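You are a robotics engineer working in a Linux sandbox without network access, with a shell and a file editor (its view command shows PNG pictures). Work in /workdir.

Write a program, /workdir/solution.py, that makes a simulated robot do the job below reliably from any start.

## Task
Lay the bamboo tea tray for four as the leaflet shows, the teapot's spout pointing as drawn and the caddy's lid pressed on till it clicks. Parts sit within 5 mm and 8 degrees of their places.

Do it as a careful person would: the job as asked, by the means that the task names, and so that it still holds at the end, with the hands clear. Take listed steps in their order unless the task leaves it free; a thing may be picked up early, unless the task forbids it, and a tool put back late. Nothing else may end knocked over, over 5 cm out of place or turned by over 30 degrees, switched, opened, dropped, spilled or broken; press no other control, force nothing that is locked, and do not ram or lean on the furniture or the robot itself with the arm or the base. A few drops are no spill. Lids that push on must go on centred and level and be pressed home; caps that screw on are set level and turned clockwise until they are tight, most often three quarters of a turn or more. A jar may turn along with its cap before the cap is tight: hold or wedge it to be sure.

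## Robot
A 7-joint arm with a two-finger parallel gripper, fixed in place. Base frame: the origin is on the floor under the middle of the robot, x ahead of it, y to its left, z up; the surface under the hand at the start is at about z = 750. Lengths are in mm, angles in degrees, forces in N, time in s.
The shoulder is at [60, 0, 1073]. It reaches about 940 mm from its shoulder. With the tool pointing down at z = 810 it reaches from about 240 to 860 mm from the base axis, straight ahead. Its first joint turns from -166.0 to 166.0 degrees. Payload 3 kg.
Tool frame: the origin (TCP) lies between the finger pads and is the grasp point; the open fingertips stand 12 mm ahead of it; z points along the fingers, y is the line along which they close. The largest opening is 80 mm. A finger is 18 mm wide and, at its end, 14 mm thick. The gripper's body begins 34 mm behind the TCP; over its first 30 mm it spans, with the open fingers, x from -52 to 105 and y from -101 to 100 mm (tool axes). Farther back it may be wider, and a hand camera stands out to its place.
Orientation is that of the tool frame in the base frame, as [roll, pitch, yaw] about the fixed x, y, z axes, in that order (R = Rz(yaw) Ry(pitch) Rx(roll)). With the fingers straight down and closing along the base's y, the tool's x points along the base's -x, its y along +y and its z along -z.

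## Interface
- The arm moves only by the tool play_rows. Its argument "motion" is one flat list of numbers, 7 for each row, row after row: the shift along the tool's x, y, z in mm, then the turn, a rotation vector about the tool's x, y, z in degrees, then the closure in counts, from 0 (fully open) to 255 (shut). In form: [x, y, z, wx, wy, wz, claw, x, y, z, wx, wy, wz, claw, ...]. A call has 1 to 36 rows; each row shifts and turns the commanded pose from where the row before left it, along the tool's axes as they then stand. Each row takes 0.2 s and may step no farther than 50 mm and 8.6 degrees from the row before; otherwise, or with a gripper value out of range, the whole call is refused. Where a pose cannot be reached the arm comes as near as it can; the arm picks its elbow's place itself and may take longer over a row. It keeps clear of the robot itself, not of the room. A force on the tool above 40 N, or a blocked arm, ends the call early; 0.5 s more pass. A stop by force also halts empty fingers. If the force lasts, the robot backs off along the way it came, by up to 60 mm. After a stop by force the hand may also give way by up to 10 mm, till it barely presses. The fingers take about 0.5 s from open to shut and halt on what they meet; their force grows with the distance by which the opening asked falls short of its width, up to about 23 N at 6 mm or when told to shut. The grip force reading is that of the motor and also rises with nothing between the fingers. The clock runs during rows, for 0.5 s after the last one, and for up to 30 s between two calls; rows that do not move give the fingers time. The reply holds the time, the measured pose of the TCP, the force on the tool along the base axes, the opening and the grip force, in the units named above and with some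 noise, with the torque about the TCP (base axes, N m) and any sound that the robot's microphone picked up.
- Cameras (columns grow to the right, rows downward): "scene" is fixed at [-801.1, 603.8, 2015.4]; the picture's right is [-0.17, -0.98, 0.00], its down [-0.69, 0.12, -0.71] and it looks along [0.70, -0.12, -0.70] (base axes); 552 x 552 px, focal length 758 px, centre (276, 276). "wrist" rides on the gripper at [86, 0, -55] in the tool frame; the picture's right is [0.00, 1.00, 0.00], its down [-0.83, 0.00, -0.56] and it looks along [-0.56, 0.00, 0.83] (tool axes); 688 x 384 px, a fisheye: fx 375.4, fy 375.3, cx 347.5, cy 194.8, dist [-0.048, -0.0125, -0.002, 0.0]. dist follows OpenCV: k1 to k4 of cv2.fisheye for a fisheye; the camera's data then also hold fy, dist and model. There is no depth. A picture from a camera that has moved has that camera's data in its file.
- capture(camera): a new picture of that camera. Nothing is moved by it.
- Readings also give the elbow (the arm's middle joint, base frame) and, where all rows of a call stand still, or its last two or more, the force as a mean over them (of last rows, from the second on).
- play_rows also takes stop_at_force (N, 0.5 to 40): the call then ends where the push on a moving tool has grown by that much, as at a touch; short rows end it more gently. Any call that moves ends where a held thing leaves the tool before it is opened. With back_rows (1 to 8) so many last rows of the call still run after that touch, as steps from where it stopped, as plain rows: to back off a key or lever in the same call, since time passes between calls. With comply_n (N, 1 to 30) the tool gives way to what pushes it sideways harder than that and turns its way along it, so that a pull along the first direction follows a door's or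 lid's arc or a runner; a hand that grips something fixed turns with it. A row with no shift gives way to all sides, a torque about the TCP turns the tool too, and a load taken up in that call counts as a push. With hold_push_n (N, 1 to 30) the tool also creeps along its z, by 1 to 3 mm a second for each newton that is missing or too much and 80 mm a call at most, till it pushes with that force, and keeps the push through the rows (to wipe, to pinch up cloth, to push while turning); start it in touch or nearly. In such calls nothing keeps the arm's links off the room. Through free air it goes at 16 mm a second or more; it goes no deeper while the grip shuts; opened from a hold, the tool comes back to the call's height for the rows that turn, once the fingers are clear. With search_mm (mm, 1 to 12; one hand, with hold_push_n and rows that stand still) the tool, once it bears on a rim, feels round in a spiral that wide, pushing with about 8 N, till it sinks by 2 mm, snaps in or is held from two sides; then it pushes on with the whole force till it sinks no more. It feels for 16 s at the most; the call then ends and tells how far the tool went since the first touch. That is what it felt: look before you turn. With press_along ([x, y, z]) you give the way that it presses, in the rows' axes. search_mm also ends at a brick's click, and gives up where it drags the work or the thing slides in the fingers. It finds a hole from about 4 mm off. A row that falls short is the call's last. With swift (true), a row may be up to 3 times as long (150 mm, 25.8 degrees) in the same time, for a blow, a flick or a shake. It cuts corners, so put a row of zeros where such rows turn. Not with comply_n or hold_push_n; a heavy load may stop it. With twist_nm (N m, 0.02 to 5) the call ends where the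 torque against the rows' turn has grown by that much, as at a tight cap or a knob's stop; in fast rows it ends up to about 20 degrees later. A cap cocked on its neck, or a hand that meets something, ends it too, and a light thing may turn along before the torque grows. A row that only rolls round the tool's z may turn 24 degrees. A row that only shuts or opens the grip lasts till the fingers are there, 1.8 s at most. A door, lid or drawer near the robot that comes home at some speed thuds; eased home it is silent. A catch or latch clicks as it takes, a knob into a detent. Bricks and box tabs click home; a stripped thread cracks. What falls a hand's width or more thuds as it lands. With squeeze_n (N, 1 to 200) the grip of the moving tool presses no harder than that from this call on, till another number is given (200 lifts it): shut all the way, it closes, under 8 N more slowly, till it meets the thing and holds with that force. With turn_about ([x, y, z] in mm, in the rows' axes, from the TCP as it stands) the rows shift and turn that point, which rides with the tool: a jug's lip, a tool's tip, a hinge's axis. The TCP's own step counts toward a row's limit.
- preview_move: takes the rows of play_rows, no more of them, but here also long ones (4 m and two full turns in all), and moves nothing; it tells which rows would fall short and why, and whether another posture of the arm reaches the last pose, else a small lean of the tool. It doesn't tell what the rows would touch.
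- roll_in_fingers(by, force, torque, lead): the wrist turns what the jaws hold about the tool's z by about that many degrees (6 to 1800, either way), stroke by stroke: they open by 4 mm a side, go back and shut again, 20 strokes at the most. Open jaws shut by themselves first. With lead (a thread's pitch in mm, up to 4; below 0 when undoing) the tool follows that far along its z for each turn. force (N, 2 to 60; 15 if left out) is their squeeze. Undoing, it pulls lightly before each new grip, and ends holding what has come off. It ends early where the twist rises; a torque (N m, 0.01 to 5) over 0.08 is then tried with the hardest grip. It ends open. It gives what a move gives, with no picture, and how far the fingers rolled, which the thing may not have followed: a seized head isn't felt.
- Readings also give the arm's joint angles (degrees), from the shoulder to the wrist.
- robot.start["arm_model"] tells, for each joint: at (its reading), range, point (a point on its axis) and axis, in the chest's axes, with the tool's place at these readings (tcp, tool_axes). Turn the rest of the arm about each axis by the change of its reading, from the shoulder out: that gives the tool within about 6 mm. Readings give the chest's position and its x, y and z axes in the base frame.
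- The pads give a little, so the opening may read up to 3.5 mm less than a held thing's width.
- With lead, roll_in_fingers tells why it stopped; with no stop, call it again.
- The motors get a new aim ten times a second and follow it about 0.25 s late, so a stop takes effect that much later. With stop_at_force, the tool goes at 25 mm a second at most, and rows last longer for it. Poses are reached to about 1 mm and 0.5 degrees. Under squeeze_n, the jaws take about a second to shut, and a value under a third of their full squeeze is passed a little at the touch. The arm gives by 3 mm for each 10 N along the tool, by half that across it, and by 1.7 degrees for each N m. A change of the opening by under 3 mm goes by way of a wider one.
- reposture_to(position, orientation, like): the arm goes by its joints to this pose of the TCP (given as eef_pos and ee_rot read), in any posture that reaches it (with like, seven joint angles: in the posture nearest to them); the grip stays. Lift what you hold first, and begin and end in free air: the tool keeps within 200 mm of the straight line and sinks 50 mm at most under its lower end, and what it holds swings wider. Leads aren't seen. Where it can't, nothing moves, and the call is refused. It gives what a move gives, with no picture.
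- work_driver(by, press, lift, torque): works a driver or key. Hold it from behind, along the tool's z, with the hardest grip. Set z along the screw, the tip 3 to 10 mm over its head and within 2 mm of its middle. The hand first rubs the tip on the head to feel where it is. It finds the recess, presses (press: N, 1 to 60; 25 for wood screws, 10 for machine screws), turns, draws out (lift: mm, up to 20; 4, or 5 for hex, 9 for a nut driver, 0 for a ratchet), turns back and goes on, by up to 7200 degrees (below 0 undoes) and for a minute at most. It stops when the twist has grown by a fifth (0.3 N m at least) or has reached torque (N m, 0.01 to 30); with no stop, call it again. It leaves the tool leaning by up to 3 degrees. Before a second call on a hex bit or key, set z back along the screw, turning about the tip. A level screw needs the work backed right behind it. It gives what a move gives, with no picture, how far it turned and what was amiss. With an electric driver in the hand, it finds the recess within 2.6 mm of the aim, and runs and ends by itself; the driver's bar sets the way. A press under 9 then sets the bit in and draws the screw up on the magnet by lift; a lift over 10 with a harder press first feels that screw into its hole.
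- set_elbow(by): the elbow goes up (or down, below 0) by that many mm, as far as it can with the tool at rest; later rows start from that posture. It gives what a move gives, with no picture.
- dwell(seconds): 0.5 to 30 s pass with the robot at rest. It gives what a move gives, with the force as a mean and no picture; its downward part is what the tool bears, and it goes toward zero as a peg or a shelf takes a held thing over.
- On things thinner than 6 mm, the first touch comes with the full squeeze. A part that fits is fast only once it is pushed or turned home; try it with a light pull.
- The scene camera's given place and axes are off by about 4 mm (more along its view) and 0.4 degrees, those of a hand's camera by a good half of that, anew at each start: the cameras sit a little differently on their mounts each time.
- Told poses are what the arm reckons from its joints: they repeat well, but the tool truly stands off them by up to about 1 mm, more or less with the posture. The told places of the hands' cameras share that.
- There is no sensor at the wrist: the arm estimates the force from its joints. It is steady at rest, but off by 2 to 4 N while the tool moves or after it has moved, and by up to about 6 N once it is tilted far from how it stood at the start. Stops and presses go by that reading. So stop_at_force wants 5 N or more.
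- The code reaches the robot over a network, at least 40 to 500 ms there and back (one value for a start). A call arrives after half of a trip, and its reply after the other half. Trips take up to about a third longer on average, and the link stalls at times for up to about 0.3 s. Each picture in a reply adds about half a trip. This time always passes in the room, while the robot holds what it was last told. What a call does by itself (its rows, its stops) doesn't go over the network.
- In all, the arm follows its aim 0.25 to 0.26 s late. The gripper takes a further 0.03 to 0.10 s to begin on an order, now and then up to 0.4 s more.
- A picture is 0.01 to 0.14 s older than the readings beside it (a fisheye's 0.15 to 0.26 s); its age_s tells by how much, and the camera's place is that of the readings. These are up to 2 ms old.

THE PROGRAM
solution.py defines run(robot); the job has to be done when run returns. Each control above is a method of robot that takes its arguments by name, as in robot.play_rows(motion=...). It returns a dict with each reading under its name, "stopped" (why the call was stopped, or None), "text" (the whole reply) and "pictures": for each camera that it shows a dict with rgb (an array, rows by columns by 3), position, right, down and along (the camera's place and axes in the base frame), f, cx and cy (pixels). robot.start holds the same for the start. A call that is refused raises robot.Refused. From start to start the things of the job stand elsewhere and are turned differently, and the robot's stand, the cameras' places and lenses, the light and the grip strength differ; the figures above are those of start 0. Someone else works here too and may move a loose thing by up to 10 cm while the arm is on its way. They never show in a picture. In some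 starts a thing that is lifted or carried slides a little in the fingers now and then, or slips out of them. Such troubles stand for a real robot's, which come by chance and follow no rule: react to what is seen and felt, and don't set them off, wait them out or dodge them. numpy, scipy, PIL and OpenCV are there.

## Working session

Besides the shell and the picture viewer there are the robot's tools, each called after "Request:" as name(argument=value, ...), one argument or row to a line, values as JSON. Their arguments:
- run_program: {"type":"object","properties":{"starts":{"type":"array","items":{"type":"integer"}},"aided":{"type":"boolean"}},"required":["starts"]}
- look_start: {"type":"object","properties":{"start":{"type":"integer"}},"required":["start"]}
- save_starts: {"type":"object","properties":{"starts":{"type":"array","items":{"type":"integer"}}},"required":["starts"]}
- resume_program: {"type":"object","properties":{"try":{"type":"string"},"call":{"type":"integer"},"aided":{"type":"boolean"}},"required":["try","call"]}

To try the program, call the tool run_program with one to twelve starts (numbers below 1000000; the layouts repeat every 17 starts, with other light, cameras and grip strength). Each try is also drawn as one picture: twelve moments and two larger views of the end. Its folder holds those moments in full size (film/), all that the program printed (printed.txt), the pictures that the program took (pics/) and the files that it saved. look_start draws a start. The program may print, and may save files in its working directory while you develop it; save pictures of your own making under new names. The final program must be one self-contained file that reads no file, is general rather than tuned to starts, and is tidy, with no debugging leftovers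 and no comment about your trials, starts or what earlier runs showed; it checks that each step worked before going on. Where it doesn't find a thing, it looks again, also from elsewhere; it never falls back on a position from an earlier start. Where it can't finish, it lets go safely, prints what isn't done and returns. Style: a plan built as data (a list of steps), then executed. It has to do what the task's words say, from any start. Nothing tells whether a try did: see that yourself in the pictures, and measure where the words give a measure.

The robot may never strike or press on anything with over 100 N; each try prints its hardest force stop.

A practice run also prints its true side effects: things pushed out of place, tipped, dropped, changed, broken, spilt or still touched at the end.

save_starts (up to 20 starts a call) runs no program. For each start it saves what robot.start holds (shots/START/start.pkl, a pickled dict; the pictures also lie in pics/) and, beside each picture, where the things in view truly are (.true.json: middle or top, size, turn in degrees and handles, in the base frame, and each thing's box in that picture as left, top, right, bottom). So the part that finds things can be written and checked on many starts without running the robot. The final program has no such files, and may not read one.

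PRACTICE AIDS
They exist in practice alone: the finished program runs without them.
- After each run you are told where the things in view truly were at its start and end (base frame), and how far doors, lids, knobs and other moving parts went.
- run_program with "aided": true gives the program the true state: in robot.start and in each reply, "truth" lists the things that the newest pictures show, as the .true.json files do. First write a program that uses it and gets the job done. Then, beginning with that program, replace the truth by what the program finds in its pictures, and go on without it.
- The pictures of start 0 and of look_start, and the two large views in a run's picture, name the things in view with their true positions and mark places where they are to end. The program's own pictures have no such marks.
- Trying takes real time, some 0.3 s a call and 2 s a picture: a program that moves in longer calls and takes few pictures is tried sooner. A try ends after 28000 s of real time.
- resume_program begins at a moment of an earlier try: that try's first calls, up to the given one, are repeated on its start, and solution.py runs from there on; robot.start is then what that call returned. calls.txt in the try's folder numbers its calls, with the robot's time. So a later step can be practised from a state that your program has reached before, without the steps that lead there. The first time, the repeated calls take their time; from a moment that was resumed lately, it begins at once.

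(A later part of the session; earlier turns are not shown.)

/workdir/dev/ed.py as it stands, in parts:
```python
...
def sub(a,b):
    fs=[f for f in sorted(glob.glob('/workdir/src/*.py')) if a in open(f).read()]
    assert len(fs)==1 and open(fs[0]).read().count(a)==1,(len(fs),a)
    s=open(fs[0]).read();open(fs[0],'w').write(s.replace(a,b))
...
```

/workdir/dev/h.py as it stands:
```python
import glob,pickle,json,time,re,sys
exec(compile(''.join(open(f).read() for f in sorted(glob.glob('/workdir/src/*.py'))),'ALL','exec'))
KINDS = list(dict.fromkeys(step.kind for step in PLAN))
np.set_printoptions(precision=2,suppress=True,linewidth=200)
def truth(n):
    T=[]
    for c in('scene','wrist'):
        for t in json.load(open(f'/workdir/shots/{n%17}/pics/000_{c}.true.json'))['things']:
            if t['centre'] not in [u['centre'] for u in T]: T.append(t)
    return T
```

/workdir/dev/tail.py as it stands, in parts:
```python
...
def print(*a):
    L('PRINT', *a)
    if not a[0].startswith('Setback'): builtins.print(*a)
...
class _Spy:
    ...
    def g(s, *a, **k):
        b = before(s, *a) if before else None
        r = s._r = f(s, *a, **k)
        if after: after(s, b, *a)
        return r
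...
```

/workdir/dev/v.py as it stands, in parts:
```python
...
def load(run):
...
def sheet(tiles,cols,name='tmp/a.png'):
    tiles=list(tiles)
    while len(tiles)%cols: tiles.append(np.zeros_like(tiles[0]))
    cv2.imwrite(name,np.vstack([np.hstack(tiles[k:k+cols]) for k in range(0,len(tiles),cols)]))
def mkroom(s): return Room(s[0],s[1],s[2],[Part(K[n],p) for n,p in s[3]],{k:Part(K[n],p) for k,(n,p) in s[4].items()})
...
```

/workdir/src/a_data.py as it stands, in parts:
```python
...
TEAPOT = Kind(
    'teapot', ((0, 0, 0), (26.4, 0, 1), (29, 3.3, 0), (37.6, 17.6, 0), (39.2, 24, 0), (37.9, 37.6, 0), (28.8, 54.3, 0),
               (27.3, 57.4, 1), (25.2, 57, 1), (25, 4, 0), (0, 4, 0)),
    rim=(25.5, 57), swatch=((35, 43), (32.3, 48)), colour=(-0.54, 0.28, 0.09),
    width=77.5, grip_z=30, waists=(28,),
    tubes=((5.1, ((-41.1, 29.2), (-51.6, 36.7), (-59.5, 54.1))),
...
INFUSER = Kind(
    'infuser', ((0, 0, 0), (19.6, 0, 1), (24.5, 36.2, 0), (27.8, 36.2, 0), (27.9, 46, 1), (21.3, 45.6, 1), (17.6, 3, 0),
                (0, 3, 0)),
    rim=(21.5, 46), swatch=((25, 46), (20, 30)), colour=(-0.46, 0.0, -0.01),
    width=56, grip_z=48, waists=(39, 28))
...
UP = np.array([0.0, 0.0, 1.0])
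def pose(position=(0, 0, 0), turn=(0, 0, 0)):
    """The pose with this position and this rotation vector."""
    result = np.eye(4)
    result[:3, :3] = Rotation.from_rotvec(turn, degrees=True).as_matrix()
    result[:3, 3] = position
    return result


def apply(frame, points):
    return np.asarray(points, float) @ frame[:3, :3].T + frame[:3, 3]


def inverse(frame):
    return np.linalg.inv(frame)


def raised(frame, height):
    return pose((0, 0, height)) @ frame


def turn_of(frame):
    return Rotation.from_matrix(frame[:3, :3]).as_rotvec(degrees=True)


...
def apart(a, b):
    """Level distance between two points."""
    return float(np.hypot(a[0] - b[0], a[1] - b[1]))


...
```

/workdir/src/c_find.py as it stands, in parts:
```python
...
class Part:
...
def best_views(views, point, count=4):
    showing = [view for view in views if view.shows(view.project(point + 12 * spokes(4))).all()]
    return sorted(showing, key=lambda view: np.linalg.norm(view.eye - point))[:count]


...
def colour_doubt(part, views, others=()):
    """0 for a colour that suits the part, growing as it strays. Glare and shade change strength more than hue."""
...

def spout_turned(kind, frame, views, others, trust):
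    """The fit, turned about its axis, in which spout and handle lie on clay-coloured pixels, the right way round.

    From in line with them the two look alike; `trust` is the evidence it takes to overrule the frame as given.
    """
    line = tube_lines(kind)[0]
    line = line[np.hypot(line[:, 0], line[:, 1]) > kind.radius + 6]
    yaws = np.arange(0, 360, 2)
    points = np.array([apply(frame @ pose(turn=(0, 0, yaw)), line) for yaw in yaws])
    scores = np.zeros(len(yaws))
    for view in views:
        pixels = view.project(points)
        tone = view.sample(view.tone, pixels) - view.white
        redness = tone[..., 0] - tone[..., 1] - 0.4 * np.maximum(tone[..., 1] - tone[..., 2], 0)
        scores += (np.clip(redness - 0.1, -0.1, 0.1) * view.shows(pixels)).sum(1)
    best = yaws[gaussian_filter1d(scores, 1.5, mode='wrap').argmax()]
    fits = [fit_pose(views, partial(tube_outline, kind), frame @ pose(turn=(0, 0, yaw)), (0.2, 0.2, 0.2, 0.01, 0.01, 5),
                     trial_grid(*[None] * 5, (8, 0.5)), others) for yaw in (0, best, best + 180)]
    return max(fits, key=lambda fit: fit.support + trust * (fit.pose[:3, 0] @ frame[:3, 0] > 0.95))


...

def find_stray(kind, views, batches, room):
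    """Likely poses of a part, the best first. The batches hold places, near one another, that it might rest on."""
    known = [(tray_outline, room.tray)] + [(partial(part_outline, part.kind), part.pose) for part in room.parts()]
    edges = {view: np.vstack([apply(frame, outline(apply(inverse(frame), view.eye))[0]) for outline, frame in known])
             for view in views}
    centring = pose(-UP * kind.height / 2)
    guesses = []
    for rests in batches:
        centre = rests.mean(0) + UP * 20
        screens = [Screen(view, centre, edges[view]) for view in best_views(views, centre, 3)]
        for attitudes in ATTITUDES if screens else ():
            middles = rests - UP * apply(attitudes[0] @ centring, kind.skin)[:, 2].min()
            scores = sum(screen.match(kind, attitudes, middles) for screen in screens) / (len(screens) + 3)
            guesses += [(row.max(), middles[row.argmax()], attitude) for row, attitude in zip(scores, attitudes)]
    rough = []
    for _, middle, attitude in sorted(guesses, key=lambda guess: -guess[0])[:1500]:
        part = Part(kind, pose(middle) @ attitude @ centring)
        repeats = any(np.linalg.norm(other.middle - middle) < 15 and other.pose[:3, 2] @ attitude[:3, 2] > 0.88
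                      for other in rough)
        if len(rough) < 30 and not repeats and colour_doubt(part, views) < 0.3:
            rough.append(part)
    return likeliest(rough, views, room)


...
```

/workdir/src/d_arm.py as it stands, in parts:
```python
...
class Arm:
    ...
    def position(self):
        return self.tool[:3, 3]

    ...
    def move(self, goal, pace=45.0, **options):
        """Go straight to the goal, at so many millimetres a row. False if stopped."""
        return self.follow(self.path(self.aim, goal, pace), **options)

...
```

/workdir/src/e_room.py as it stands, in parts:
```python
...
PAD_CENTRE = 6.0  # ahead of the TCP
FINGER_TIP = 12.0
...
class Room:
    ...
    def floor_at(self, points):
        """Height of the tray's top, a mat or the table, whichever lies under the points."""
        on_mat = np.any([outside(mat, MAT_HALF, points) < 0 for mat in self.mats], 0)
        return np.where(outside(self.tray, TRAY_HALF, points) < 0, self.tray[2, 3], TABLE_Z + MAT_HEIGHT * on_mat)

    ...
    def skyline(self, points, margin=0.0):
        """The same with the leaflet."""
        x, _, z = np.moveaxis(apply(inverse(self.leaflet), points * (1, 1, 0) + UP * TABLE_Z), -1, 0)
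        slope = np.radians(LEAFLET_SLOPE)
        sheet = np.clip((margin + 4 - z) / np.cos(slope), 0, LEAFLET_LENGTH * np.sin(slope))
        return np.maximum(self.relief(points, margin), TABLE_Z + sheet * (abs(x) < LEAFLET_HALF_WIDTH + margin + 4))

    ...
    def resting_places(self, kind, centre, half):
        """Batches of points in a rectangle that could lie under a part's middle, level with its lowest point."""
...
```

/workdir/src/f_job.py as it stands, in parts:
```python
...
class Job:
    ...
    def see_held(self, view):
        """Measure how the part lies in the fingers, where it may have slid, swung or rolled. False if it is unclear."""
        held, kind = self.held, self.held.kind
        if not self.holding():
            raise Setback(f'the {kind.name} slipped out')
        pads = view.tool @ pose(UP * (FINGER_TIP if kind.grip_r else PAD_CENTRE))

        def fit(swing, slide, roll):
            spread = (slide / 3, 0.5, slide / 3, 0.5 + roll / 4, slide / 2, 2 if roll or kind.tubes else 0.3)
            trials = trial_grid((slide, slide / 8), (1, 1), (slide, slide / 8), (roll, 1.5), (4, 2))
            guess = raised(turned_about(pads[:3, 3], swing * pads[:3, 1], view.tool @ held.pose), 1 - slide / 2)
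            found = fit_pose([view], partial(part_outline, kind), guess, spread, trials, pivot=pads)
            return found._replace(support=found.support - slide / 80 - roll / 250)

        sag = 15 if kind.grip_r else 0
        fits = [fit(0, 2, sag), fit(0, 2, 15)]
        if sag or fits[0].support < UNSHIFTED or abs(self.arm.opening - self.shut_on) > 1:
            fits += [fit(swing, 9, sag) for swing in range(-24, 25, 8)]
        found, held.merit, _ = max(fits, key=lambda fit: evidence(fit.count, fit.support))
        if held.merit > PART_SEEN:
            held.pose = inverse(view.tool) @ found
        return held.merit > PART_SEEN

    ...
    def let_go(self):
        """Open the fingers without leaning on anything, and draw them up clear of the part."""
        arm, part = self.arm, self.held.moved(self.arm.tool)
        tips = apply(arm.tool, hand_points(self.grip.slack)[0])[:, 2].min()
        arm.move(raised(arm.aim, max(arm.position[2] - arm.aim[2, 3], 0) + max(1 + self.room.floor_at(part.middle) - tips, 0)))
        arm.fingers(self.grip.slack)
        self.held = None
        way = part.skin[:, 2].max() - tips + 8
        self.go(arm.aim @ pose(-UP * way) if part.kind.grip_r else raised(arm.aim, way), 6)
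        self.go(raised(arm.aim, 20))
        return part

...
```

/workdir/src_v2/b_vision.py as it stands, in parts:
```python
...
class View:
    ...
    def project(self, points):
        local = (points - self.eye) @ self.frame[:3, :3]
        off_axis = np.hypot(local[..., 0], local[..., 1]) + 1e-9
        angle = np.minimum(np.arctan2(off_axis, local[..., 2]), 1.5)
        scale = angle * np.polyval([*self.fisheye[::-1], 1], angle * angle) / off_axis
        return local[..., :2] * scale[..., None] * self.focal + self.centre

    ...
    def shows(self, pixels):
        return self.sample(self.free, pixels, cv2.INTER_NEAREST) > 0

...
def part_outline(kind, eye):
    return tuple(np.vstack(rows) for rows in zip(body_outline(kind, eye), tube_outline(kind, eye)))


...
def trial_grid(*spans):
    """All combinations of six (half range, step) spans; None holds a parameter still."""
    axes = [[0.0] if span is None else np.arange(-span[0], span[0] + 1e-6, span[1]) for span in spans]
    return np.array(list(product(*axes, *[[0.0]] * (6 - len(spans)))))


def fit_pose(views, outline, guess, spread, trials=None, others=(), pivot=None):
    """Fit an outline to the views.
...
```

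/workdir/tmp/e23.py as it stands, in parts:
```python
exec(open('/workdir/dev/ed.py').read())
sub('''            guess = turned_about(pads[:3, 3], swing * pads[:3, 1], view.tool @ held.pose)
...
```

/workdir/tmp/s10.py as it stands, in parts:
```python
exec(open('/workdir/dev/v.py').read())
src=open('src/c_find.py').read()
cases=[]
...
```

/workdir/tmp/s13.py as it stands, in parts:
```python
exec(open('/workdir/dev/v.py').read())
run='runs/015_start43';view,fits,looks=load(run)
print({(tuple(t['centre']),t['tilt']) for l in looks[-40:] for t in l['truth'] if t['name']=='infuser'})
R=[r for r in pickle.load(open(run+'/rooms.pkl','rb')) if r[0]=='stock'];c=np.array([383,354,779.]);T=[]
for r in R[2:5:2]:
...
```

View /workdir/runs/016_start113/film.png

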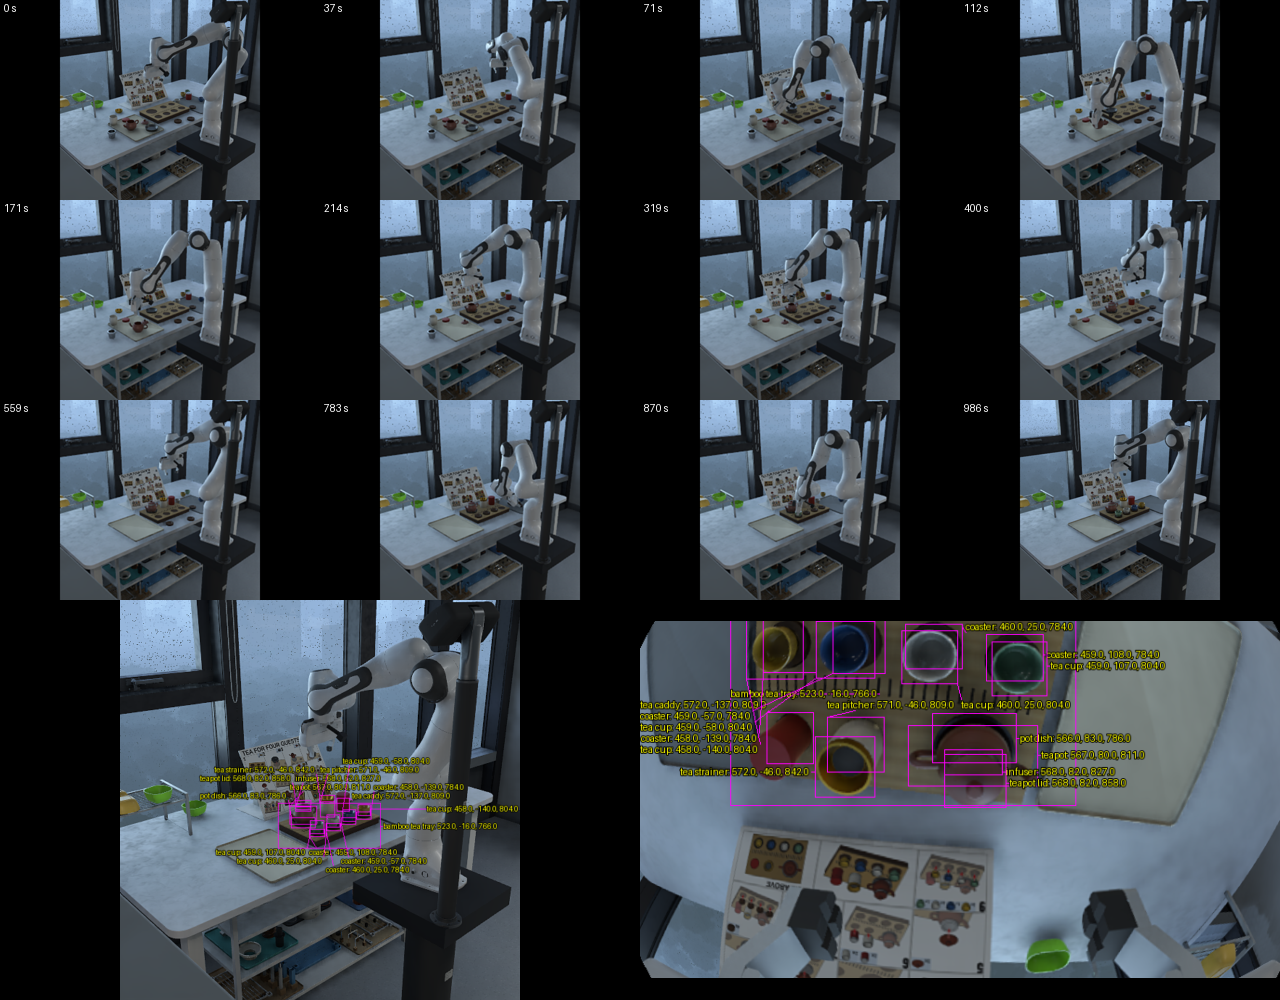

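```bash
cd /workdir && cat dev/sh.sh; cat dev/v.py; grep -n -A22 "STEP pot dish" runs/016_start111/log.txt | cut -c1-200; echo; grep -A50 "STEP teapot call" runs/016_start112/log.txt | grep -v '^    #' | cut -c1-200 | head -30;  echo; grep -A100 "STEP teapot call" runs/016_start113/log.txt | grep -v '^    #' | cut -c1-200 | head -50
```

```text
#!/bin/bash
# run from to
sed -n "/$2/,/$3/p" runs/$1/log.txt | sed -E 's/ J\[[^]]*\]//; s/play //; s/^ +//; s/ t[0-9.]+ p/ /; s/, / /g; s/stopped in row/stop/; s/mean force.*\]//' | cut -c1-${4:-170}
exec(open('/workdir/dev/h.py').read())
K={k.name:k for k in KINDS}
def load(run):
    looks,fits=pickle.load(open(run+'/dev.pkl','rb'))
    files=sorted(glob.glob(run+'/pics/*_wrist.png'),key=lambda f:int(f.split('/')[-1].split('_')[0]))
    files=files[len(files)-len(looks):]
    cache={}
    def view(i):
        if i not in cache:
            l=looks[i];rgb=cv2.imread(files[i])[...,::-1]
            v=View(dict(l['pic'],rgb=rgb),l['tool'],l['opening'],l['mount'] if i>12 else looks[-1]['mount']);v.raw=rgb;v.id=i;v.truth=l['truth'];v.opening=l['opening'];cache[i]=v
        return cache[i]
    return view,fits,looks
def tile(v,kind,T,size=400,draw=True,margin=1.5):
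    c=apply(T,UP*kind.height/2);px=v.project(c[None])[0]
    r=margin*np.hypot(kind.radius,kind.height/2)*v.focal[0]/np.linalg.norm(v.eye-c)
    s=size/(2*r);M=np.array([[s,0,size/2-s*px[0]],[0,s,size/2-s*px[1]]])
    im=cv2.warpAffine(np.ascontiguousarray(v.raw[...,::-1]),M,(size,size),flags=cv2.INTER_CUBIC)
    im=(255*(im/255.)**0.7).astype(np.uint8)
    if draw:
        p,_=part_outline(kind,apply(inverse(T),v.eye));q=v.project(apply(T,p))
        for u in q[v.shows(q)]@M[:,:2].T+M[:,2]: cv2.circle(im,tuple(np.round(u).astype(int).tolist()),1,(0,255,0),-1)
    cv2.putText(im,str(v.id),(3,14),0,0.5,(0,0,255),1)
    return im
def sheet(tiles,cols,name='tmp/a.png'):
    tiles=list(tiles)
    while len(tiles)%cols: tiles.append(np.zeros_like(tiles[0]))
    cv2.imwrite(name,np.vstack([np.hstack(tiles[k:k+cols]) for k in range(0,len(tiles),cols)]))
def mkroom(s): return Room(s[0],s[1],s[2],[Part(K[n],p) for n,p in s[3]],{k:Part(K[n],p) for k,(n,p) in s[4].items()})
def PP(p): return 'None' if p is None else f'm{p.merit:.2f}/{p.support:.2f} e{p.evidence:.0f} {p.middle.round().astype(int)} l{lean_of(p.pose):.0f}'
14:STEP pot dish call 24 cpu 12
15-  grip pot dish l0 tilt 0 gap 15.2 stretch 439 twist -10 after 0
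16-    #25 play n21 t55.0 p[387.2, 392.5, 889.7] F[0.7, 0.5, -0.1] o80.0 g0.0 J[ 38  12  14 132 -22  42  32] mean force: [0.46, 0.18, -0.2]
17-  fit pot dish v[12] merit 0.70 at [428.3 341.3 754. ] d[0.5 0.  0. ] [ 0. -0.  0.]
18-    #27 play n7 t57.5 p[403.5, 372.8, 809.3] F[-0.2, 0.4, -0.6] o80.0 g0.1 J[ 41  23   8 132 -29  31  36] 
19-  fit pot dish v[13] merit 0.64 at [428.4 341.3 754. ] d[0.1 0.  0. ] [ 0. -0.  0.]
20-  fit pot dish v[12, 13] merit 0.69 at [428.4 341.3 754. ] d[-0. -0.  0.] [ 0. -0.  0.]
21-    #29 play n2 t59.2 p[403.5, 372.9, 809.4] F[-0.4, 0.5, -0.7] o23.1 g0.0 J[ 41  22   8 132 -29  31  36] mean force: [-0.32, 0.49, -0.65]
22-    #30 play n4 t60.7 p[404.0, 373.3, 792.9] F[-0.9, 1.2, -0.2] o23.1 g0.0 J[ 41  25   7 131 -31  30  38] 
23-    #31 play n9 t63.3 p[404.2, 373.1, 772.3] F[-1.3, 1.0, -0.8] o23.1 g0.0 J[ 42  28   5 130 -32  28  39] 
24-    #32 play n2 t64.6 p[404.8, 373.6, 774.4] F[-0.5, 0.6, 4.4] o9.2 g43.2 J[ 43  28   5 130 -33  28  40] mean force: [-0.63, 0.55, 3.26]
25-    #33 play n11 t67.5 p[404.2, 373.3, 817.6] F[-1.0, -0.1, -2.2] o8.0 g43.0 J[ 40  21   8 132 -28  32  35] 
26-  held v14 merit 0.59 foot d[-0.6  5.3  7.7] turn [-14.3  -0.7  -0.3] o8.0
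27-    #35 play n18 t74.0 p[597.4, 220.4, 820.4] F[-0.7, 0.8, -1.4] o8.0 g43.0 J[ 33  30  -6 117 -39  41  33] 
28-  held v15 merit 0.62 foot d[0.1 0.1 0.1] turn [-0.2  0.   0.1] o8.0
29-    #37 play n4 t77.3 p[597.6, 219.2, 811.9] F[-0.7, 1.6, -1.2] o8.0 g42.9 J[ 30  31  -4 118 -36  38  29] 
30-    #38 play n12 t80.5 p[597.7, 218.6, 802.6] F[-1.8, 1.2, 0.2] o8.0 g43.5 J[ 30  32  -4 117 -36  37  30] 
31-  short -0.6 calls 2
32-    #39 play n1 t81.4 p[597.4, 218.7, 803.2] F[-1.5, 0.4, -1.4] o8.0 g42.8 J[ 30  32  -4 118 -36  37  29] 
33-    #40 play n2 t82.4 p[597.4, 218.7, 803.2] F[-1.1, 1.0, -1.5] o18.9 g0.1 J[ 30  32  -4 118 -36  37  29] mean force: [-2.28, 0.17, 0.6] stopped in row 1: the force on the tool passed its limit at 
34-    #41 play n7 t84.5 p[593.7, 228.1, 827.6] F[-0.4, 0.1, -0.4] o18.9 g0.0 J[ 30  29  -3 118 -34  39  29] 
35-    #42 play n1 t85.5 p[593.0, 227.7, 847.9] F[-0.9, 0.8, -0.9] o18.9 g0.0 J[ 30  26  -3 119 -34  41  27] 
36-    #43 play n9 t88.0 p[616.7, 181.8, 915.3] F[-0.8, 0.7, 0.1] o79.8 g0.1 J[ 13  18   5 119  -2  42   1] mean force: [-0.91, 0.71, -0.09]

STEP teapot call 44 cpu 16
  grip teapot l0 tilt -0 gap 30.9 stretch 668 twist 74 after 0
  fit teapot v[17] merit 0.61 at [-124.8  728.7  750. ] d[-0.6  1.5  0. ] [0.  0.  0.3]
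  fit teapot v[18] merit 0.55 at [-125.2  728.7  750.1] d[-0.4 -0.1  0. ] [ 0.   0.  -0.1]
  fit teapot v[17, 18] merit 0.57 at [-125.   728.7  750.1] d[0.2 0.  0.1] [0.  0.  0.1]
  held v19 merit 0.53 foot d[ 1.1 -0.3 -0.3] turn [-0.1  1.   0.3] o77.5
  short 1.5 calls 2
  fit teapot v[20] merit 0.75 at [270.6 529.2 783.1] d[-0.7  0.8 -0. ] [ 0.  -0.   5.5]
PRINT Setback: the teapot does not sit on its place.
  fit pot dish v[21, 22] merit 0.38 at [270.1 527.3 778. ] d[-1.  -1.1  0. ] [-0. -0. -0.]
  fit caddy lid v[23, 24, 25] merit 0.74 at [197.  647.7 754. ] d[ 0.  -0.3 -0. ] [ 0. -0. -0.]
  stray v23+3 12s teapot m0.46 e90 [271. 534. 810.] l9; teapot m0.48 e70 [273. 527. 813.] l175
  stray v26+3 3s teapot m0.65 e236 [271. 530. 812.] l0; teapot m0.59 e113 [271. 529. 810.] l178
  examined teapot m0.64 e228 [271. 530. 811.] l0 TRUE set()
  stock missing []
STEP teapot call 81 cpu 33
  grip teapot l0 tilt 0 gap 10.4 stretch 485 twist 72 after 0
  fit teapot v[29] merit 0.59 at [270.2 530.3 782. ] d[-0.6  0.6  0. ] [-0.   0.   0.2]
  fit teapot v[30] merit 0.40 at [268.6 531.4 782. ] d[-1.6  1.1  0. ] [-0. -0.  0.]
  fit teapot v[29, 30] merit 0.47 at [270.  530.3 782.1] d[ 1.4 -1.1  0.1] [ 0.   0.  -0.1]
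  held v31 merit 0.58 foot d[ 1.8 -0.1 -0.9] turn [-0.  2.  0.] o77.5
  short 0.1 calls 2
  fit teapot v[32] merit 0.75 at [270.3 529.5 783.2] d[-0.8  1.2 -0.1] [ 0.  -0.  -0.3]
STEP infuser call 100 cpu 34
  grip infuser l0 tilt 0 gap 57.6 stretch 571 twist 2 after 0
  fit infuser v[33] merit 0.61 at [ 82.8 655.2 754. ] d[0.2 0.4 0. ] [0. 0. 0.]
  fit infuser v[34] merit 0.40 at [ 82.5 655.2 754. ] d[-0.3  0.   0. ] [0. 0. 0.]
  fit infuser v[33, 34] merit 0.52 at [ 82.6 655.2 754. ] d[ 0.1 -0.   0. ] [0. 0. 0.]
  held v35 merit 0.64 foot d[-0.2 -0.2  0. ] turn [0.  0.1 0. ] o53.8
  short -0.1 calls 3

STEP teapot call 44 cpu 15
  grip teapot l0 tilt -0 gap 24.5 stretch 461 twist 51 after 0
  fit teapot v[17] merit 0.58 at [478.  344.1 754. ] d[ 0.3 -0.2  0. ] [-0.   0.  -0.1]
  fit teapot v[18] merit 0.53 at [478.1 344.  754. ] d[ 0.1 -0.1  0. ] [-0.  0.  0.]
  fit teapot v[17, 18] merit 0.55 at [478.  344.1 754. ] d[-0.   0.1  0. ] [-0.  0.  0.]
  held v19 merit 0.27 foot d[0. 0. 0.] turn [ 0.  0. -0.] o77.4
PRINT Setback: the teapot has shifted in the fingers.
  park teapot m0.27 e185 [421. 323. 783.] l0 tilt -0 gap 39.7 twist -2
  held v20 merit 0.34 foot d[ 0.1 -3.5 -0.2] turn [ 6.3 -0.5  1.4] o77.4
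  park teapot m0.34 e185 [421. 323. 783.] l0 tilt -1 gap 39.4 twist -0
  stray v21+3 2s teapot m0.46 e111 [421. 325. 783.] l3; teapot m0.46 e62 [421. 325. 785.] l177
  examined teapot m0.55 e214 [421. 325. 783.] l0 TRUE set()
  fit pot dish v[24, 25] merit 0.64 at [565.6  83.2 777.6] d[-0.5  0.7  0. ] [0. 0. 0.]
  fit teapot lid v[26, 27, 28] merit 0.50 at [482.2 218.1 754. ] d[ 0.3 -1.3 -0. ] [ 0. -0.  0.]
  stock missing []
STEP teapot call 79 cpu 21
  grip teapot l0 tilt -0 gap 43.3 stretch 407 twist -4 after 0
  fit teapot v[29] merit 0.66 at [421.3 324.9 754. ] d[-0.1 -0.2  0. ] [-0. -0.  0.]
  fit teapot v[30] merit 0.63 at [421.9 325.1 754. ] d[0.6 0.2 0. ] [-0.   0.   0.1]
  fit teapot v[29, 30] merit 0.62 at [421.6 325.  754.1] d[-0.3 -0.1  0. ] [-0.   0.  -0.1]
  held v31 merit 0.32 foot d[0.2 0.  0.8] turn [-0.2 -0.2  0.3] o77.0
  short 0.5 calls 2
  fit teapot v[32] merit 0.68 at [566.   81.9 782.6] d[-0.2 -0.2  0. ] [-0. -0. -5.]
PRINT Setback: the teapot does not sit on its place.
  fit pot dish v[33, 34] merit 0.35 at [565.6  83.2 777.6] d[-0.4  0.7  0. ] [-0. -0. -0.]
  fit teapot lid v[35, 36, 37] merit 0.53 at [482.5 218.2 754. ] d[ 0.3  0.1 -0. ] [0. 0. 0.]
  stray v35+3 12s teapot m0.58 e187 [566.  82. 812.] l1; teapot m0.52 e153 [565.  82. 812.] l2
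  stray v38+3 2s teapot m0.60 e209 [566.  82. 812.] l0; teapot m0.54 e92 [566.  82. 809.] l179
  examined teapot m0.60 e209 [566.  82. 810.] l0 TRUE set()
  stock missing []
STEP teapot call 116 cpu 39
  grip teapot l0 tilt -0 gap 10.3 stretch 428 twist 76 after 0
  fit teapot v[41] merit 0.54 at [566.1  82.2 781.6] d[0.1 0.2 0. ] [-0.  0. -0.]
  fit teapot v[42] merit 0.42 at [566.4  84.7 781.6] d[0.3 2.4 0. ] [-0.  -0.   0.3]
  fit teapot v[41, 42] merit 0.41 at [565.9  84.2 781.6] d[-0.6 -0.4  0. ] [ 0.  -0.  -0.5]
  held v43 merit 0.44 foot d[ 2.7  0.5 -0.2] turn [-1.3  1.6  0. ] o77.4
  short -0.5 calls 2
  fit teapot v[44] merit 0.66 at [566.3  81.7 782.8] d[ 0.5 -0.2 -0. ] [-0.  -0.   0.7]
STEP infuser call 135 cpu 40
  grip infuser l0 tilt 0 gap 63.7 stretch 565 twist 2 after 0
  fit infuser v[45] merit 0.65 at [469.2 504.5 750. ] d[0.7 0.7 0. ] [ 0. -0. -0.]
  fit infuser v[46] merit 0.56 at [469.2 504.7 750. ] d[0.  0.2 0. ] [ 0. -0.  0.]
  fit infuser v[45, 46] merit 0.60 at [469.2 504.6 750. ] d[-0.  -0.1  0. ] [ 0. -0.  0.]
  held v47 merit 0.65 foot d[-0.1 -0.2  0. ] turn [ 0.1 -0.   0. ] o54.0
  short 0.5 calls 3
  fit infuser v[48] merit 0.67 at [567.1  81.9 803.5] d[ 0.4 -0.   0. ] [0. 0. 0.]
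STEP teapot lid call 155 cpu 41
  grip teapot lid l0 tilt 0 gap 19.3 stretch 396 twist -5 after 0
  fit teapot lid v[49] merit 0.43 at [482.4 218.8 754. ] d[-0.1  0.5  0. ] [ 0. -0. -0.]
  fit teapot lid v[50] merit 0.55 at [482.5 218.7 754. ] d[ 0.1 -0.1  0. ] [ 0. -0.  0.]
```

```bash
cd /workdir && cat > tmp/s20.py <<'EOF'
exec(open('/workdir/dev/v.py').read())
T=[]
for run in ['runs/016_start113','runs/016_start112']:
    view,fits,looks=load(run)
    for tag,name,guess,found,ids,others in fits:
        if name=='teapot' and tag=='held':
            v=view(ids[0]);im=np.ascontiguousarray(v.raw[...,::-1]);im=(255*(im/255.)**0.7).astype(np.uint8)
            p,_=part_outline(TEAPOT,apply(inverse(found),v.eye));q=v.project(apply(found,p))
            for u in q[v.shows(q)]: cv2.circle(im,tuple(np.round(u).astype(int).tolist()),1,(0,255,0),-1)
            cv2.putText(im,run[-3:]+' '+str(v.id),(150,14),0,0.5,(0,0,255),1)
            T.append(im[:,130:560])
sheet(T,3)
EOF
python3 tmp/s20.py
```

```text
(no output)
```

View /workdir/tmp/a.png

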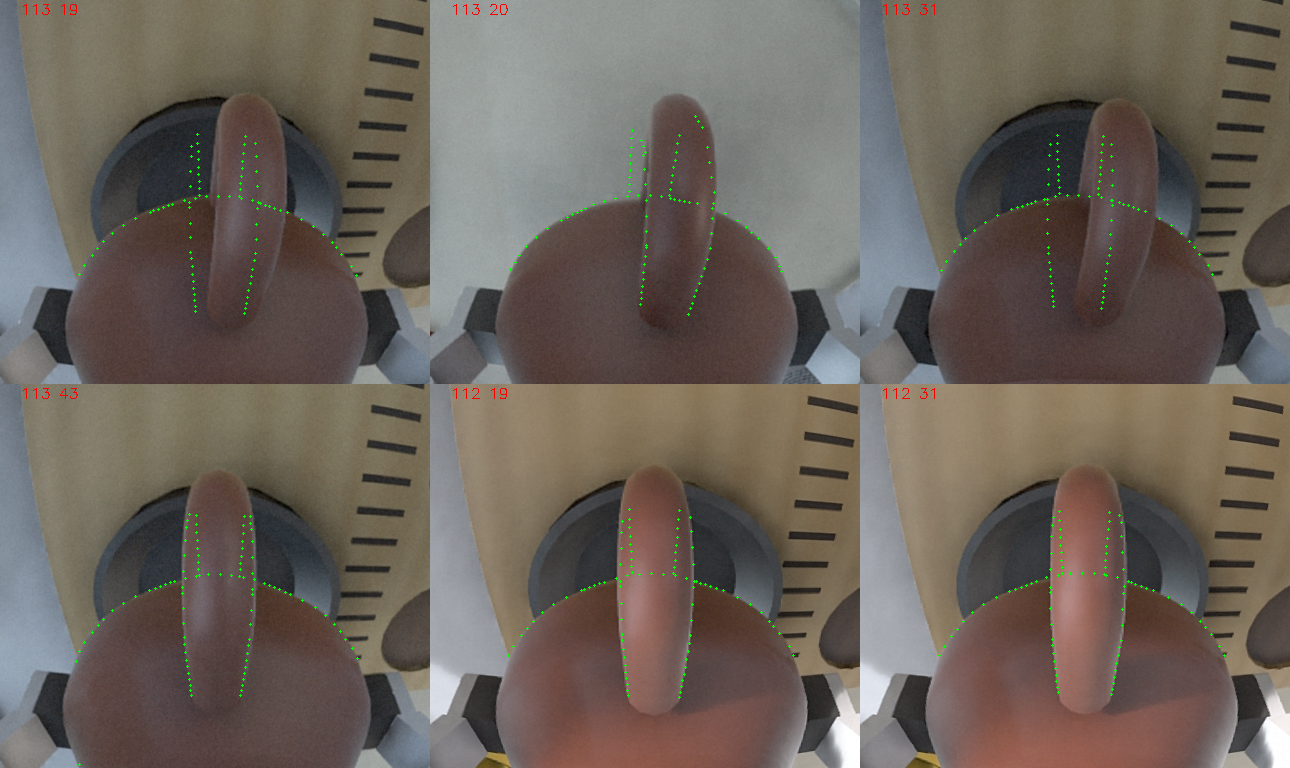

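```bash
cd /workdir && grep -H -B1 "passed its limit" runs/01[2-6]*/log.txt | cut -c1-210; for r in runs/012* runs/016*; do grep -A22 "STEP pot dish" $r/log.txt | grep -A2 short | tail -2 | cut -c1-90 | tr '\n' ' '; echo; done; cat dev/ed.py
```

```text
runs/012_start8/log.txt-    #53 play n5 t115.7 p[10.7, 666.8, 790.3] F[1.0, -1.7, -3.1] o77.5 g25.9 J[96 43 -2 98  3 39 50] 
runs/012_start8/log.txt:    #54 play n32 t121.7 p[320.1, 480.7, 822.7] F[0.3, 0.2, -0.8] o75.0 g25.7 J[ 47  25  14 128 -12  29 -65] stopped in row 25: the force on the tool passed its limit at 40 N [reset]
runs/012_start8/log.txt:PRINT Setback: the arm was stopped on its way (stopped in row 25: the force on the tool passed its limit at 40 N (the readings are from after the stop); the commanded pose is now the mea
--
runs/016_start111/log.txt-    #39 play n1 t81.4 p[597.4, 218.7, 803.2] F[-1.5, 0.4, -1.4] o8.0 g42.8 J[ 30  32  -4 118 -36  37  29] 
runs/016_start111/log.txt:    #40 play n2 t82.4 p[597.4, 218.7, 803.2] F[-1.1, 1.0, -1.5] o18.9 g0.1 J[ 30  32  -4 118 -36  37  29] mean force: [-2.28, 0.17, 0.6] stopped in row 1: the force on the tool passed 
    #39 play n1 t78.3 p[440.8, 536.1, 805.1] F[-1.1, 0.0, -0.6] o8.7 g19.7 J[ 66  51  -9       #40 play n2 t79.5 p[440.8, 536.1, 805.1] F[-0.9, 0.0, 0.5] o18.7 g0.1 J[ 66  51  -9  7 
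    #41 play n1 t79.7 p[415.8, 450.6, 804.2] F[0.5, -1.2, -1.8] o7.8 g37.8 J[ 42  33  15 1     #42 play n2 t80.9 p[415.9, 450.6, 804.2] F[0.3, -1.2, -1.2] o18.9 g0.0 J[ 42  33  15 1 
    #39 play n1 t78.2 p[383.7, 455.4, 803.6] F[0.3, 1.3, -1.0] o7.8 g29.1 J[ 77  36 -28 11     #40 play n2 t79.3 p[383.7, 455.4, 803.6] F[-0.2, 1.3, -0.1] o18.9 g0.1 J[ 77  36 -28 1 
    #39 play n1 t85.3 p[676.0, 145.7, 802.9] F[0.2, -0.1, -0.6] o7.0 g44.3 J[ 17  43 -10       #40 play n2 t86.6 p[676.1, 145.7, 803.0] F[-0.3, -0.6, 0.1] o18.9 g0.0 J[ 17  43 -10   
    #39 play n1 t78.1 p[653.1, 220.8, 803.3] F[-0.2, 0.4, 1.3] o9.0 g35.4 J[ 19  38   4 10     #40 play n2 t79.1 p[652.7, 220.9, 803.3] F[-1.0, 1.0, 0.9] o18.9 g0.1 J[ 19  38   4 10 
    #39 play n1 t87.1 p[352.0, 523.7, 805.0] F[1.7, -1.1, -1.2] o7.6 g24.7 J[ 75  36 -11 1     #40 play n2 t88.5 p[352.0, 523.8, 805.1] F[1.5, -0.4, -0.5] o18.6 g0.1 J[ 75  36 -11 1 
    #39 play n1 t80.0 p[607.0, 210.5, 802.5] F[-0.8, -0.2, 1.9] o8.9 g31.0 J[ 15  33  10 1     #40 play n2 t81.4 p[607.0, 210.5, 802.5] F[-0.8, 0.0, 1.9] o18.9 g0.1 J[ 15  33  10 11 
    #39 play n1 t90.0 p[378.4, 551.9, 802.6] F[1.6, 0.2, 0.5] o8.3 g25.9 J[ 80  41 -18 104     #40 play n2 t91.4 p[378.4, 552.0, 802.7] F[0.8, -0.6, 0.5] o19.4 g0.1 J[ 80  41 -18 10 
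    #39 play n1 t93.7 p[419.7, 496.8, 803.0] F[1.1, -1.5, -1.4] o6.6 g39.9 J[ 32  44  20       #40 play n2 t95.3 p[419.8, 496.8, 803.3] F[0.0, -1.9, -0.3] o18.6 g0.1 J[ 32  44  20   
    #39 play n1 t90.4 p[479.1, 540.3, 803.5] F[2.2, -0.3, 1.9] o7.8 g44.3 J[ 39  52  12  7     #40 play n2 t91.7 p[479.1, 540.3, 803.5] F[2.0, -0.2, 2.3] o18.8 g0.0 J[ 39  52  12  7 
    #39 play n1 t74.2 p[598.8, 204.3, 803.2] F[-0.8, -1.0, -1.3] o8.2 g20.9 J[ -2  36  20      #40 play n2 t75.4 p[598.8, 204.3, 803.2] F[-1.1, -1.2, -0.7] o19.2 g0.1 J[ -2  36  20  
    #39 play n1 t82.2 p[420.5, 492.4, 804.0] F[0.2, -0.7, 1.5] o6.9 g37.5 J[ 25  44  27 10     #40 play n2 t83.5 p[420.5, 492.4, 804.0] F[0.6, -2.0, 2.0] o18.9 g0.0 J[ 25  44  27 10 
    #39 play n1 t81.4 p[597.4, 218.7, 803.2] F[-1.5, 0.4, -1.4] o8.0 g42.8 J[ 30  32  -4 1     #40 play n2 t82.4 p[597.4, 218.7, 803.2] F[-1.1, 1.0, -1.5] o18.9 g0.1 J[ 30  32  -4 1 
    #39 play n1 t80.9 p[231.4, 538.9, 802.4] F[0.1, 0.8, 1.2] o6.7 g38.9 J[ 84  30 -10 122     #40 play n2 t82.2 p[231.4, 539.0, 802.3] F[0.0, 1.1, -0.4] o18.7 g0.0 J[ 84  30  -9 12 
    #39 play n1 t78.3 p[561.4, 124.3, 803.1] F[-0.9, -0.3, 1.2] o8.3 g39.5 J[ 34  26 -16 1     #40 play n2 t79.3 p[561.4, 124.3, 803.1] F[-1.3, -0.6, 1.3] o19.1 g0.1 J[ 34  26 -16 1 
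    #39 play n1 t75.1 p[444.3, 583.1, 803.5] F[1.7, -0.1, -0.2] o8.6 g28.2 J[ 44  55  12       #40 play n2 t76.3 p[444.3, 583.2, 803.5] F[0.2, -0.3, 0.0] o18.6 g0.0 J[ 44  55  12  7 
    #39 play n1 t81.5 p[698.5, 204.7, 803.9] F[-1.3, -0.2, -0.6] o6.6 g34.2 J[  1  51  16      #40 play n2 t82.8 p[698.5, 205.0, 804.0] F[-0.5, 0.2, 0.6] o18.6 g0.0 J[  1  51  16  8 
import glob
def sub(a,b):
    fs=[f for f in sorted(glob.glob('/workdir/src/*.py')) if a in open(f).read()]
    assert len(fs)==1 and open(fs[0]).read().count(a)==1,(len(fs),a)
    s=open(fs[0]).read();open(fs[0],'w').write(s.replace(a,b))
def between(a,b,new):
    fs=[f for f in sorted(glob.glob('/workdir/src/*.py')) if a in open(f).read()]
    assert len(fs)==1,(len(fs),a)
    s=open(fs[0]).read();i=s.index(a);j=s.index(b,i) if b else len(s);open(fs[0],'w').write(s[:i]+new+s[j:])
```

```bash
cd /workdir && cp -r src src_v3 && cat > tmp/e1.py <<'EOF'
exec(open('/workdir/dev/ed.py').read())
sub('''def spout_turned(kind, frame, views, others, trust):
''','''def fit_spin(kind, frame, views, span, others=()):
    """The fit of spout and handle, with the frame turned about its axis by up to `span`."""
    return fit_pose(views, partial(tube_outline, kind), frame, (0.2, 0.2, 0.2, 0.01, 0.01, 5),
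                    trial_grid(*[None] * 5, (span, 0.25)), others)


def spout_turned(kind, frame, views, others, trust):
''')
sub('''    fits = [fit_pose(views, partial(tube_outline, kind), frame @ pose(turn=(0, 0, yaw)), (0.2, 0.2, 0.2, 0.01, 0.01, 5),
                     trial_grid(*[None] * 5, (8, 0.5)), others) for yaw in (0, best, best + 180)]
''','''    fits = [fit_spin(kind, frame @ pose(turn=(0, 0, yaw)), views, 8, others) for yaw in (0, best, best + 180)]
''')
sub('''        pads = view.tool @ pose(UP * (FINGER_TIP if kind.grip_r else PAD_CENTRE))

''','''        pads, taken = view.tool @ pose(UP * (FINGER_TIP if kind.grip_r else PAD_CENTRE)), view.tool @ held.pose
        if kind.tubes:
            taken = fit_spin(kind, taken, [view], 14).pose

''')
sub("swing * pads[:3, 1], view.tool @ held.pose), 1 - slide / 2)","swing * pads[:3, 1], taken), 1 - slide / 2)")
sub('''        arm.move(raised(arm.aim, max(arm.position[2] - arm.aim[2, 3], 0) + max(1 + self.room.floor_at(part.middle) - tips, 0)))
''','''        give = max(arm.position[2] - arm.aim[2, 3], 0)
        arm.move(raised(arm.aim, give + max(self.room.floor_at(part.middle) + 2 - tips, 0)))
''')
EOF
python3 tmp/e1.py; cat dev/h.py; cat > tmp/s21.py <<'EOF'
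exec(open('/workdir/dev/v.py').read())
from types import SimpleNamespace as NS
T=[]
for run in sorted(glob.glob('runs/01[26-9]_start*')):
    view,fits,looks=load(run)
    for k,(tag,name,guess,found,ids,others) in enumerate(fits):
        if name=='teapot' and tag=='held':
            v=view(ids[0]);j=Job.__new__(Job);j.held=Part(TEAPOT,inverse(v.tool)@guess);j.arm=NS(opening=v.opening);j.shut_on=77.5;j.grip=NS(width=77)
            j.see_held(v);new=v.tool@j.held.pose
            nx=fits[k+1]
            print(run[5:],v.id,f'{j.held.merit:.2f}',(new-guess)[:3,3].round(1),turn_of(inverse(guess)@new).round(1),'old',turn_of(inverse(guess)@found).round(1),'then',nx[0],turn_of(inverse(nx[2])@nx[3])[2].round(1))
EOF
python3 tmp/s21.py
```

```text
import glob,pickle,json,time,re,sys
exec(compile(''.join(open(f).read() for f in sorted(glob.glob('/workdir/src/*.py'))),'ALL','exec'))
KINDS = list(dict.fromkeys(step.kind for step in PLAN))
np.set_printoptions(precision=2,suppress=True,linewidth=200)
def truth(n):
    T=[]
    for c in('scene','wrist'):
        for t in json.load(open(f'/workdir/shots/{n%17}/pics/000_{c}.true.json'))['things']:
            if t['centre'] not in [u['centre'] for u in T]: T.append(t)
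    return T
012_start14 19 0.51 [ 0.4 -0.5  0.1] [-0.  -0.4  0.1] old [-0.  -0.4  0.1] then check 0.3
012_start15 20 0.56 [ 0.7 -0.4  0.3] [ 0.2 -0.8  0.1] old [ 0.2 -0.9  0.2] then check -0.0
012_start16 19 0.54 [ 0.1 -0.9  0.1] [-0.2  0.1 -0.1] old [-0.2  0.2 -0. ] then check 0.0
012_start3 19 0.57 [-0.5 -0.3  0.1] [-0.4 -0.4 -0.1] old [-0.4 -0.4 -0.1] then check 0.5
012_start4 19 0.55 [-0.  -0.4  0.3] [-0.1  0.4  0.4] old [-0.1  0.4  0.4] then check -0.0
012_start5 19 0.56 [ 0.1  0.7 -0.1] [-0.   0.2  0. ] old [-0.   0.2  0. ] then check 0.1
012_start7 19 0.42 [-0.5  0.1  1.5] [-0.2  1.1 -0.5] old [-0.1  0.9 -0.3] then check 0.7
012_start8 19 0.21 [0. 0. 0.] [ 0.  0. -0.] old [-0. -0. -0.] then check 0.0
012_start8 30 0.58 [ 1.  -0.9 -0.5] [ 0.7 -0.8 -0. ] old [ 0.1 -0.2  0.1] then check 0.0
016_start102 19 0.54 [ 0.3 -1.  -0. ] [-0.2 -0.5  0.1] old [ 1.  -1.5  0.4] then check -0.1
016_start103 19 0.50 [ 0.4 -0.4 -0. ] [ 0.1 -0.   0.3] old [ 0.1 -0.   0.2] then check -0.0
016_start104 19 0.55 [ 0.1 -0.6  0.2] [ 0.3 -0.6  0.1] old [ 0.4 -0.7  0.1] then check 0.3
016_start108 19 0.46 [-0.4  0.1 -0.4] [ 0.   0.2 -0. ] old [ 0.   0.2 -0. ] then check 0.5
016_start111 19 0.58 [ 0.  -0.7  0. ] [-0.  -0.4  0.1] old [-0.1 -0.4  0.1] then check -0.2
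016_start112 19 0.55 [ 0.9 -1.1  0. ] [-0.6 -1.9  0.1] old [-0.1 -1.  -0.3] then check 5.5
016_start112 31 0.54 [ 1.2 -1.3  1. ] [-0.6 -1.8 -0.6] old [-0. -2. -0.] then check -0.3
016_start113 19 0.53 [ 0.4 -0.3 -0.4] [ 0.1 -0.1 -3.3] old [-0. -0. -0.] then held -1.4
016_start113 20 0.58 [ 0.3 -0.1 -0.3] [ 0.2  0.2 -3.5] old [ 6.3  0.5 -1.4] then check 0.0
016_start113 31 0.55 [ 0.  -0.3 -0.6] [-0.2  0.2 -5.5] old [-0.2  0.2 -0.3] then check -5.0
016_start113 43 0.47 [ 0.2 -2.5  0.3] [ 0.1 -1.3  0.7] old [-1.3 -1.6 -0. ] then check 0.7
016_start114 19 0.52 [ 0.1 -0.6  0.1] [-0.1 -0.3  0.1] old [-0.1 -0.3  0.1] then check 0.2
016_start115 19 0.52 [-0.4 -0.7  0.4] [-0.2  0.1  0.3] old [-0.4 -0.3  0.5] then check -0.2
```

```bash
cd /workdir && cat > tmp/s22.py <<'EOF'
exec(open('/workdir/dev/v.py').read())
src=open('src/c_find.py').read()
s=src[src.index('def find_stray'):src.index('    rough = []\n    for _, middle')]+'    return guesses\n'
exec(s)
run='runs/015_start43';view,fits,looks=load(run)
R=[r for r in pickle.load(open(run+'/rooms.pkl','rb')) if r[0]=='stock'];c=np.array([383,354,779.]);T=[]
for r in R[2:6]:
    room=mkroom(r[2]);V=[view(r[1]+k) for k in range(r[3])];print(r[1],r[3],r[4],r[5],len(best_views(V,c)))
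    t=time.time();G=sorted(find_stray(INFUSER,V,room.resting_places(INFUSER,r[4],r[5]),room),key=lambda g:-g[0]);print(len(G),time.time()-t)
    spots=[]
    for k,(sc,m,a) in enumerate(G):
        if not any(np.linalg.norm(m-o[1])<25 for o in spots):
            spots.append((sc,m,k))
            if apart(m,c)<12 or len(spots)<8: print(len(spots),k,round(sc,3),m,'tray',apply(inverse(room.tray),m).round(),'sky',room.skyline(m[None]).round(),round(colour_doubt(Part(INFUSER,pose(m)@a@pose(-UP*23)),V),2), apart(m,c)<12)
        if len(spots)>400: break
EOF
python3 tmp/s22.py
```

```text
44 3 [490.6 288.  770. ] (150, 150) 3
7800 9.770177125930786
1 0 0.13 [554.61 238.03 802.74] tray [-155.  -18.   21.] sky [782.] 0.09 False
2 1 0.124 [378.57 359.97 795.65] tray [-277. -194.   14.] sky [754.] 0.0 True
3 2 0.124 [410.59 351.97 781.75] tray [-269. -162.   -0.] sky [754.] 0.0 False
4 3 0.121 [314.65 127.95 783.65] tray [ -45. -258.    2.] sky [750.] 0.0 False
5 4 0.119 [312.63 215.95 783.65] tray [-133. -260.    2.] sky [750.] 0.08 False
6 6 0.117 [622.61 284.05 795.63] tray [-201.   50.   14.] sky [761.] 0.0 False
7 8 0.116 [642.59 320.05 783.12] tray [-237.   70.    1.] sky [754.] 0.01 False
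17 61 0.1 [372.57 349.95 773.01] tray [-267. -200.   -9.] sky [754.] 0.0 True
56 3 [372.6 109.1 770. ] (150, 150) 1
6240 8.022008180618286
1 0 0.198 [472.65 -18.87 810.63] tray [ 102. -100.   29.] sky [782.] 0.14 False
2 1 0.189 [470.63  53.13 813.63] tray [  30. -102.   32.] sky [782.] 0.09 False
3 2 0.186 [422.57 229.11 788.38] tray [-146. -150.    7.] sky [750.] 0.0 False
4 5 0.172 [300.61  45.07 777.91] tray [  38. -272.   -4.] sky [750.] 0.0 False
5 8 0.164 [486.57 213.13 813.09] tray [-130.  -86.   31.] sky [782.] 0.08 False
6 10 0.16 [472.59 123.13 810.64] tray [ -40. -100.   29.] sky [782.] 0.14 False
7 11 0.16 [438.65 -10.87 779.37] tray [  94. -134.   -2.] sky [750.] 0.0 False
62 10 [573.05  83.42 781.84] (660, 340) 4
47320 61.7944176197052
1 0 0.221 [821.01 175.5  786.08] tray [-92. 248.   4.] sky [832.] 0.53 False
2 1 0.211 [803.03 141.48 786.08] tray [-58. 230.   4.] sky [814.] 0.56 False
3 10 0.169 [503.03 117.39 807.5 ] tray [-34. -70.  26.] sky [782.] 0.17 False
4 13 0.166 [775.08 -18.52 777.88] tray [102. 202.  -4.] sky [824.] 0.62 False
5 15 0.165 [479.1  -64.61 806.38] tray [148. -94.  25.] sky [782.] 0.0 False
6 16 0.165 [378.96 383.36 775.77] tray [-300. -194.   -6.] sky [754.] 0.0 False
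7 20 0.162 [483.01 169.39 804.91] tray [-86. -90.  23.] sky [782.] 0.15 False
8 21 0.162 [378.98 353.36 780.52] tray [-270. -194.   -1.] sky [754.] 0.0 True
77 3 [591.3 172.4 770. ] (150, 150) 2
8450 10.59758472442627
1 0 0.136 [533.23 288.36 786.1 ] tray [-205.  -40.    4.] sky [754.] 0.0 False
2 1 0.132 [507.31 120.36 810.5 ] tray [-37. -66.  28.] sky [782.] 0.17 False
3 2 0.132 [591.23 288.39 786.1 ] tray [-205.   18.    4.] sky [754.] 0.0 False
4 3 0.132 [475.23 288.33 786.11] tray [-205.  -98.    4.] sky [754.] 0.0 False
5 4 0.132 [513.29 210.36 810.5 ] tray [-127.  -60.   28.] sky [782.] 0.19 False
6 5 0.132 [615.23 294.41 779.38] tray [-211.   42.   -3.] sky [754.] 0.0 False
7 6 0.131 [775.26 282.47 779.37] tray [-199.  202.   -3.] sky [750.] 0.0 False
```

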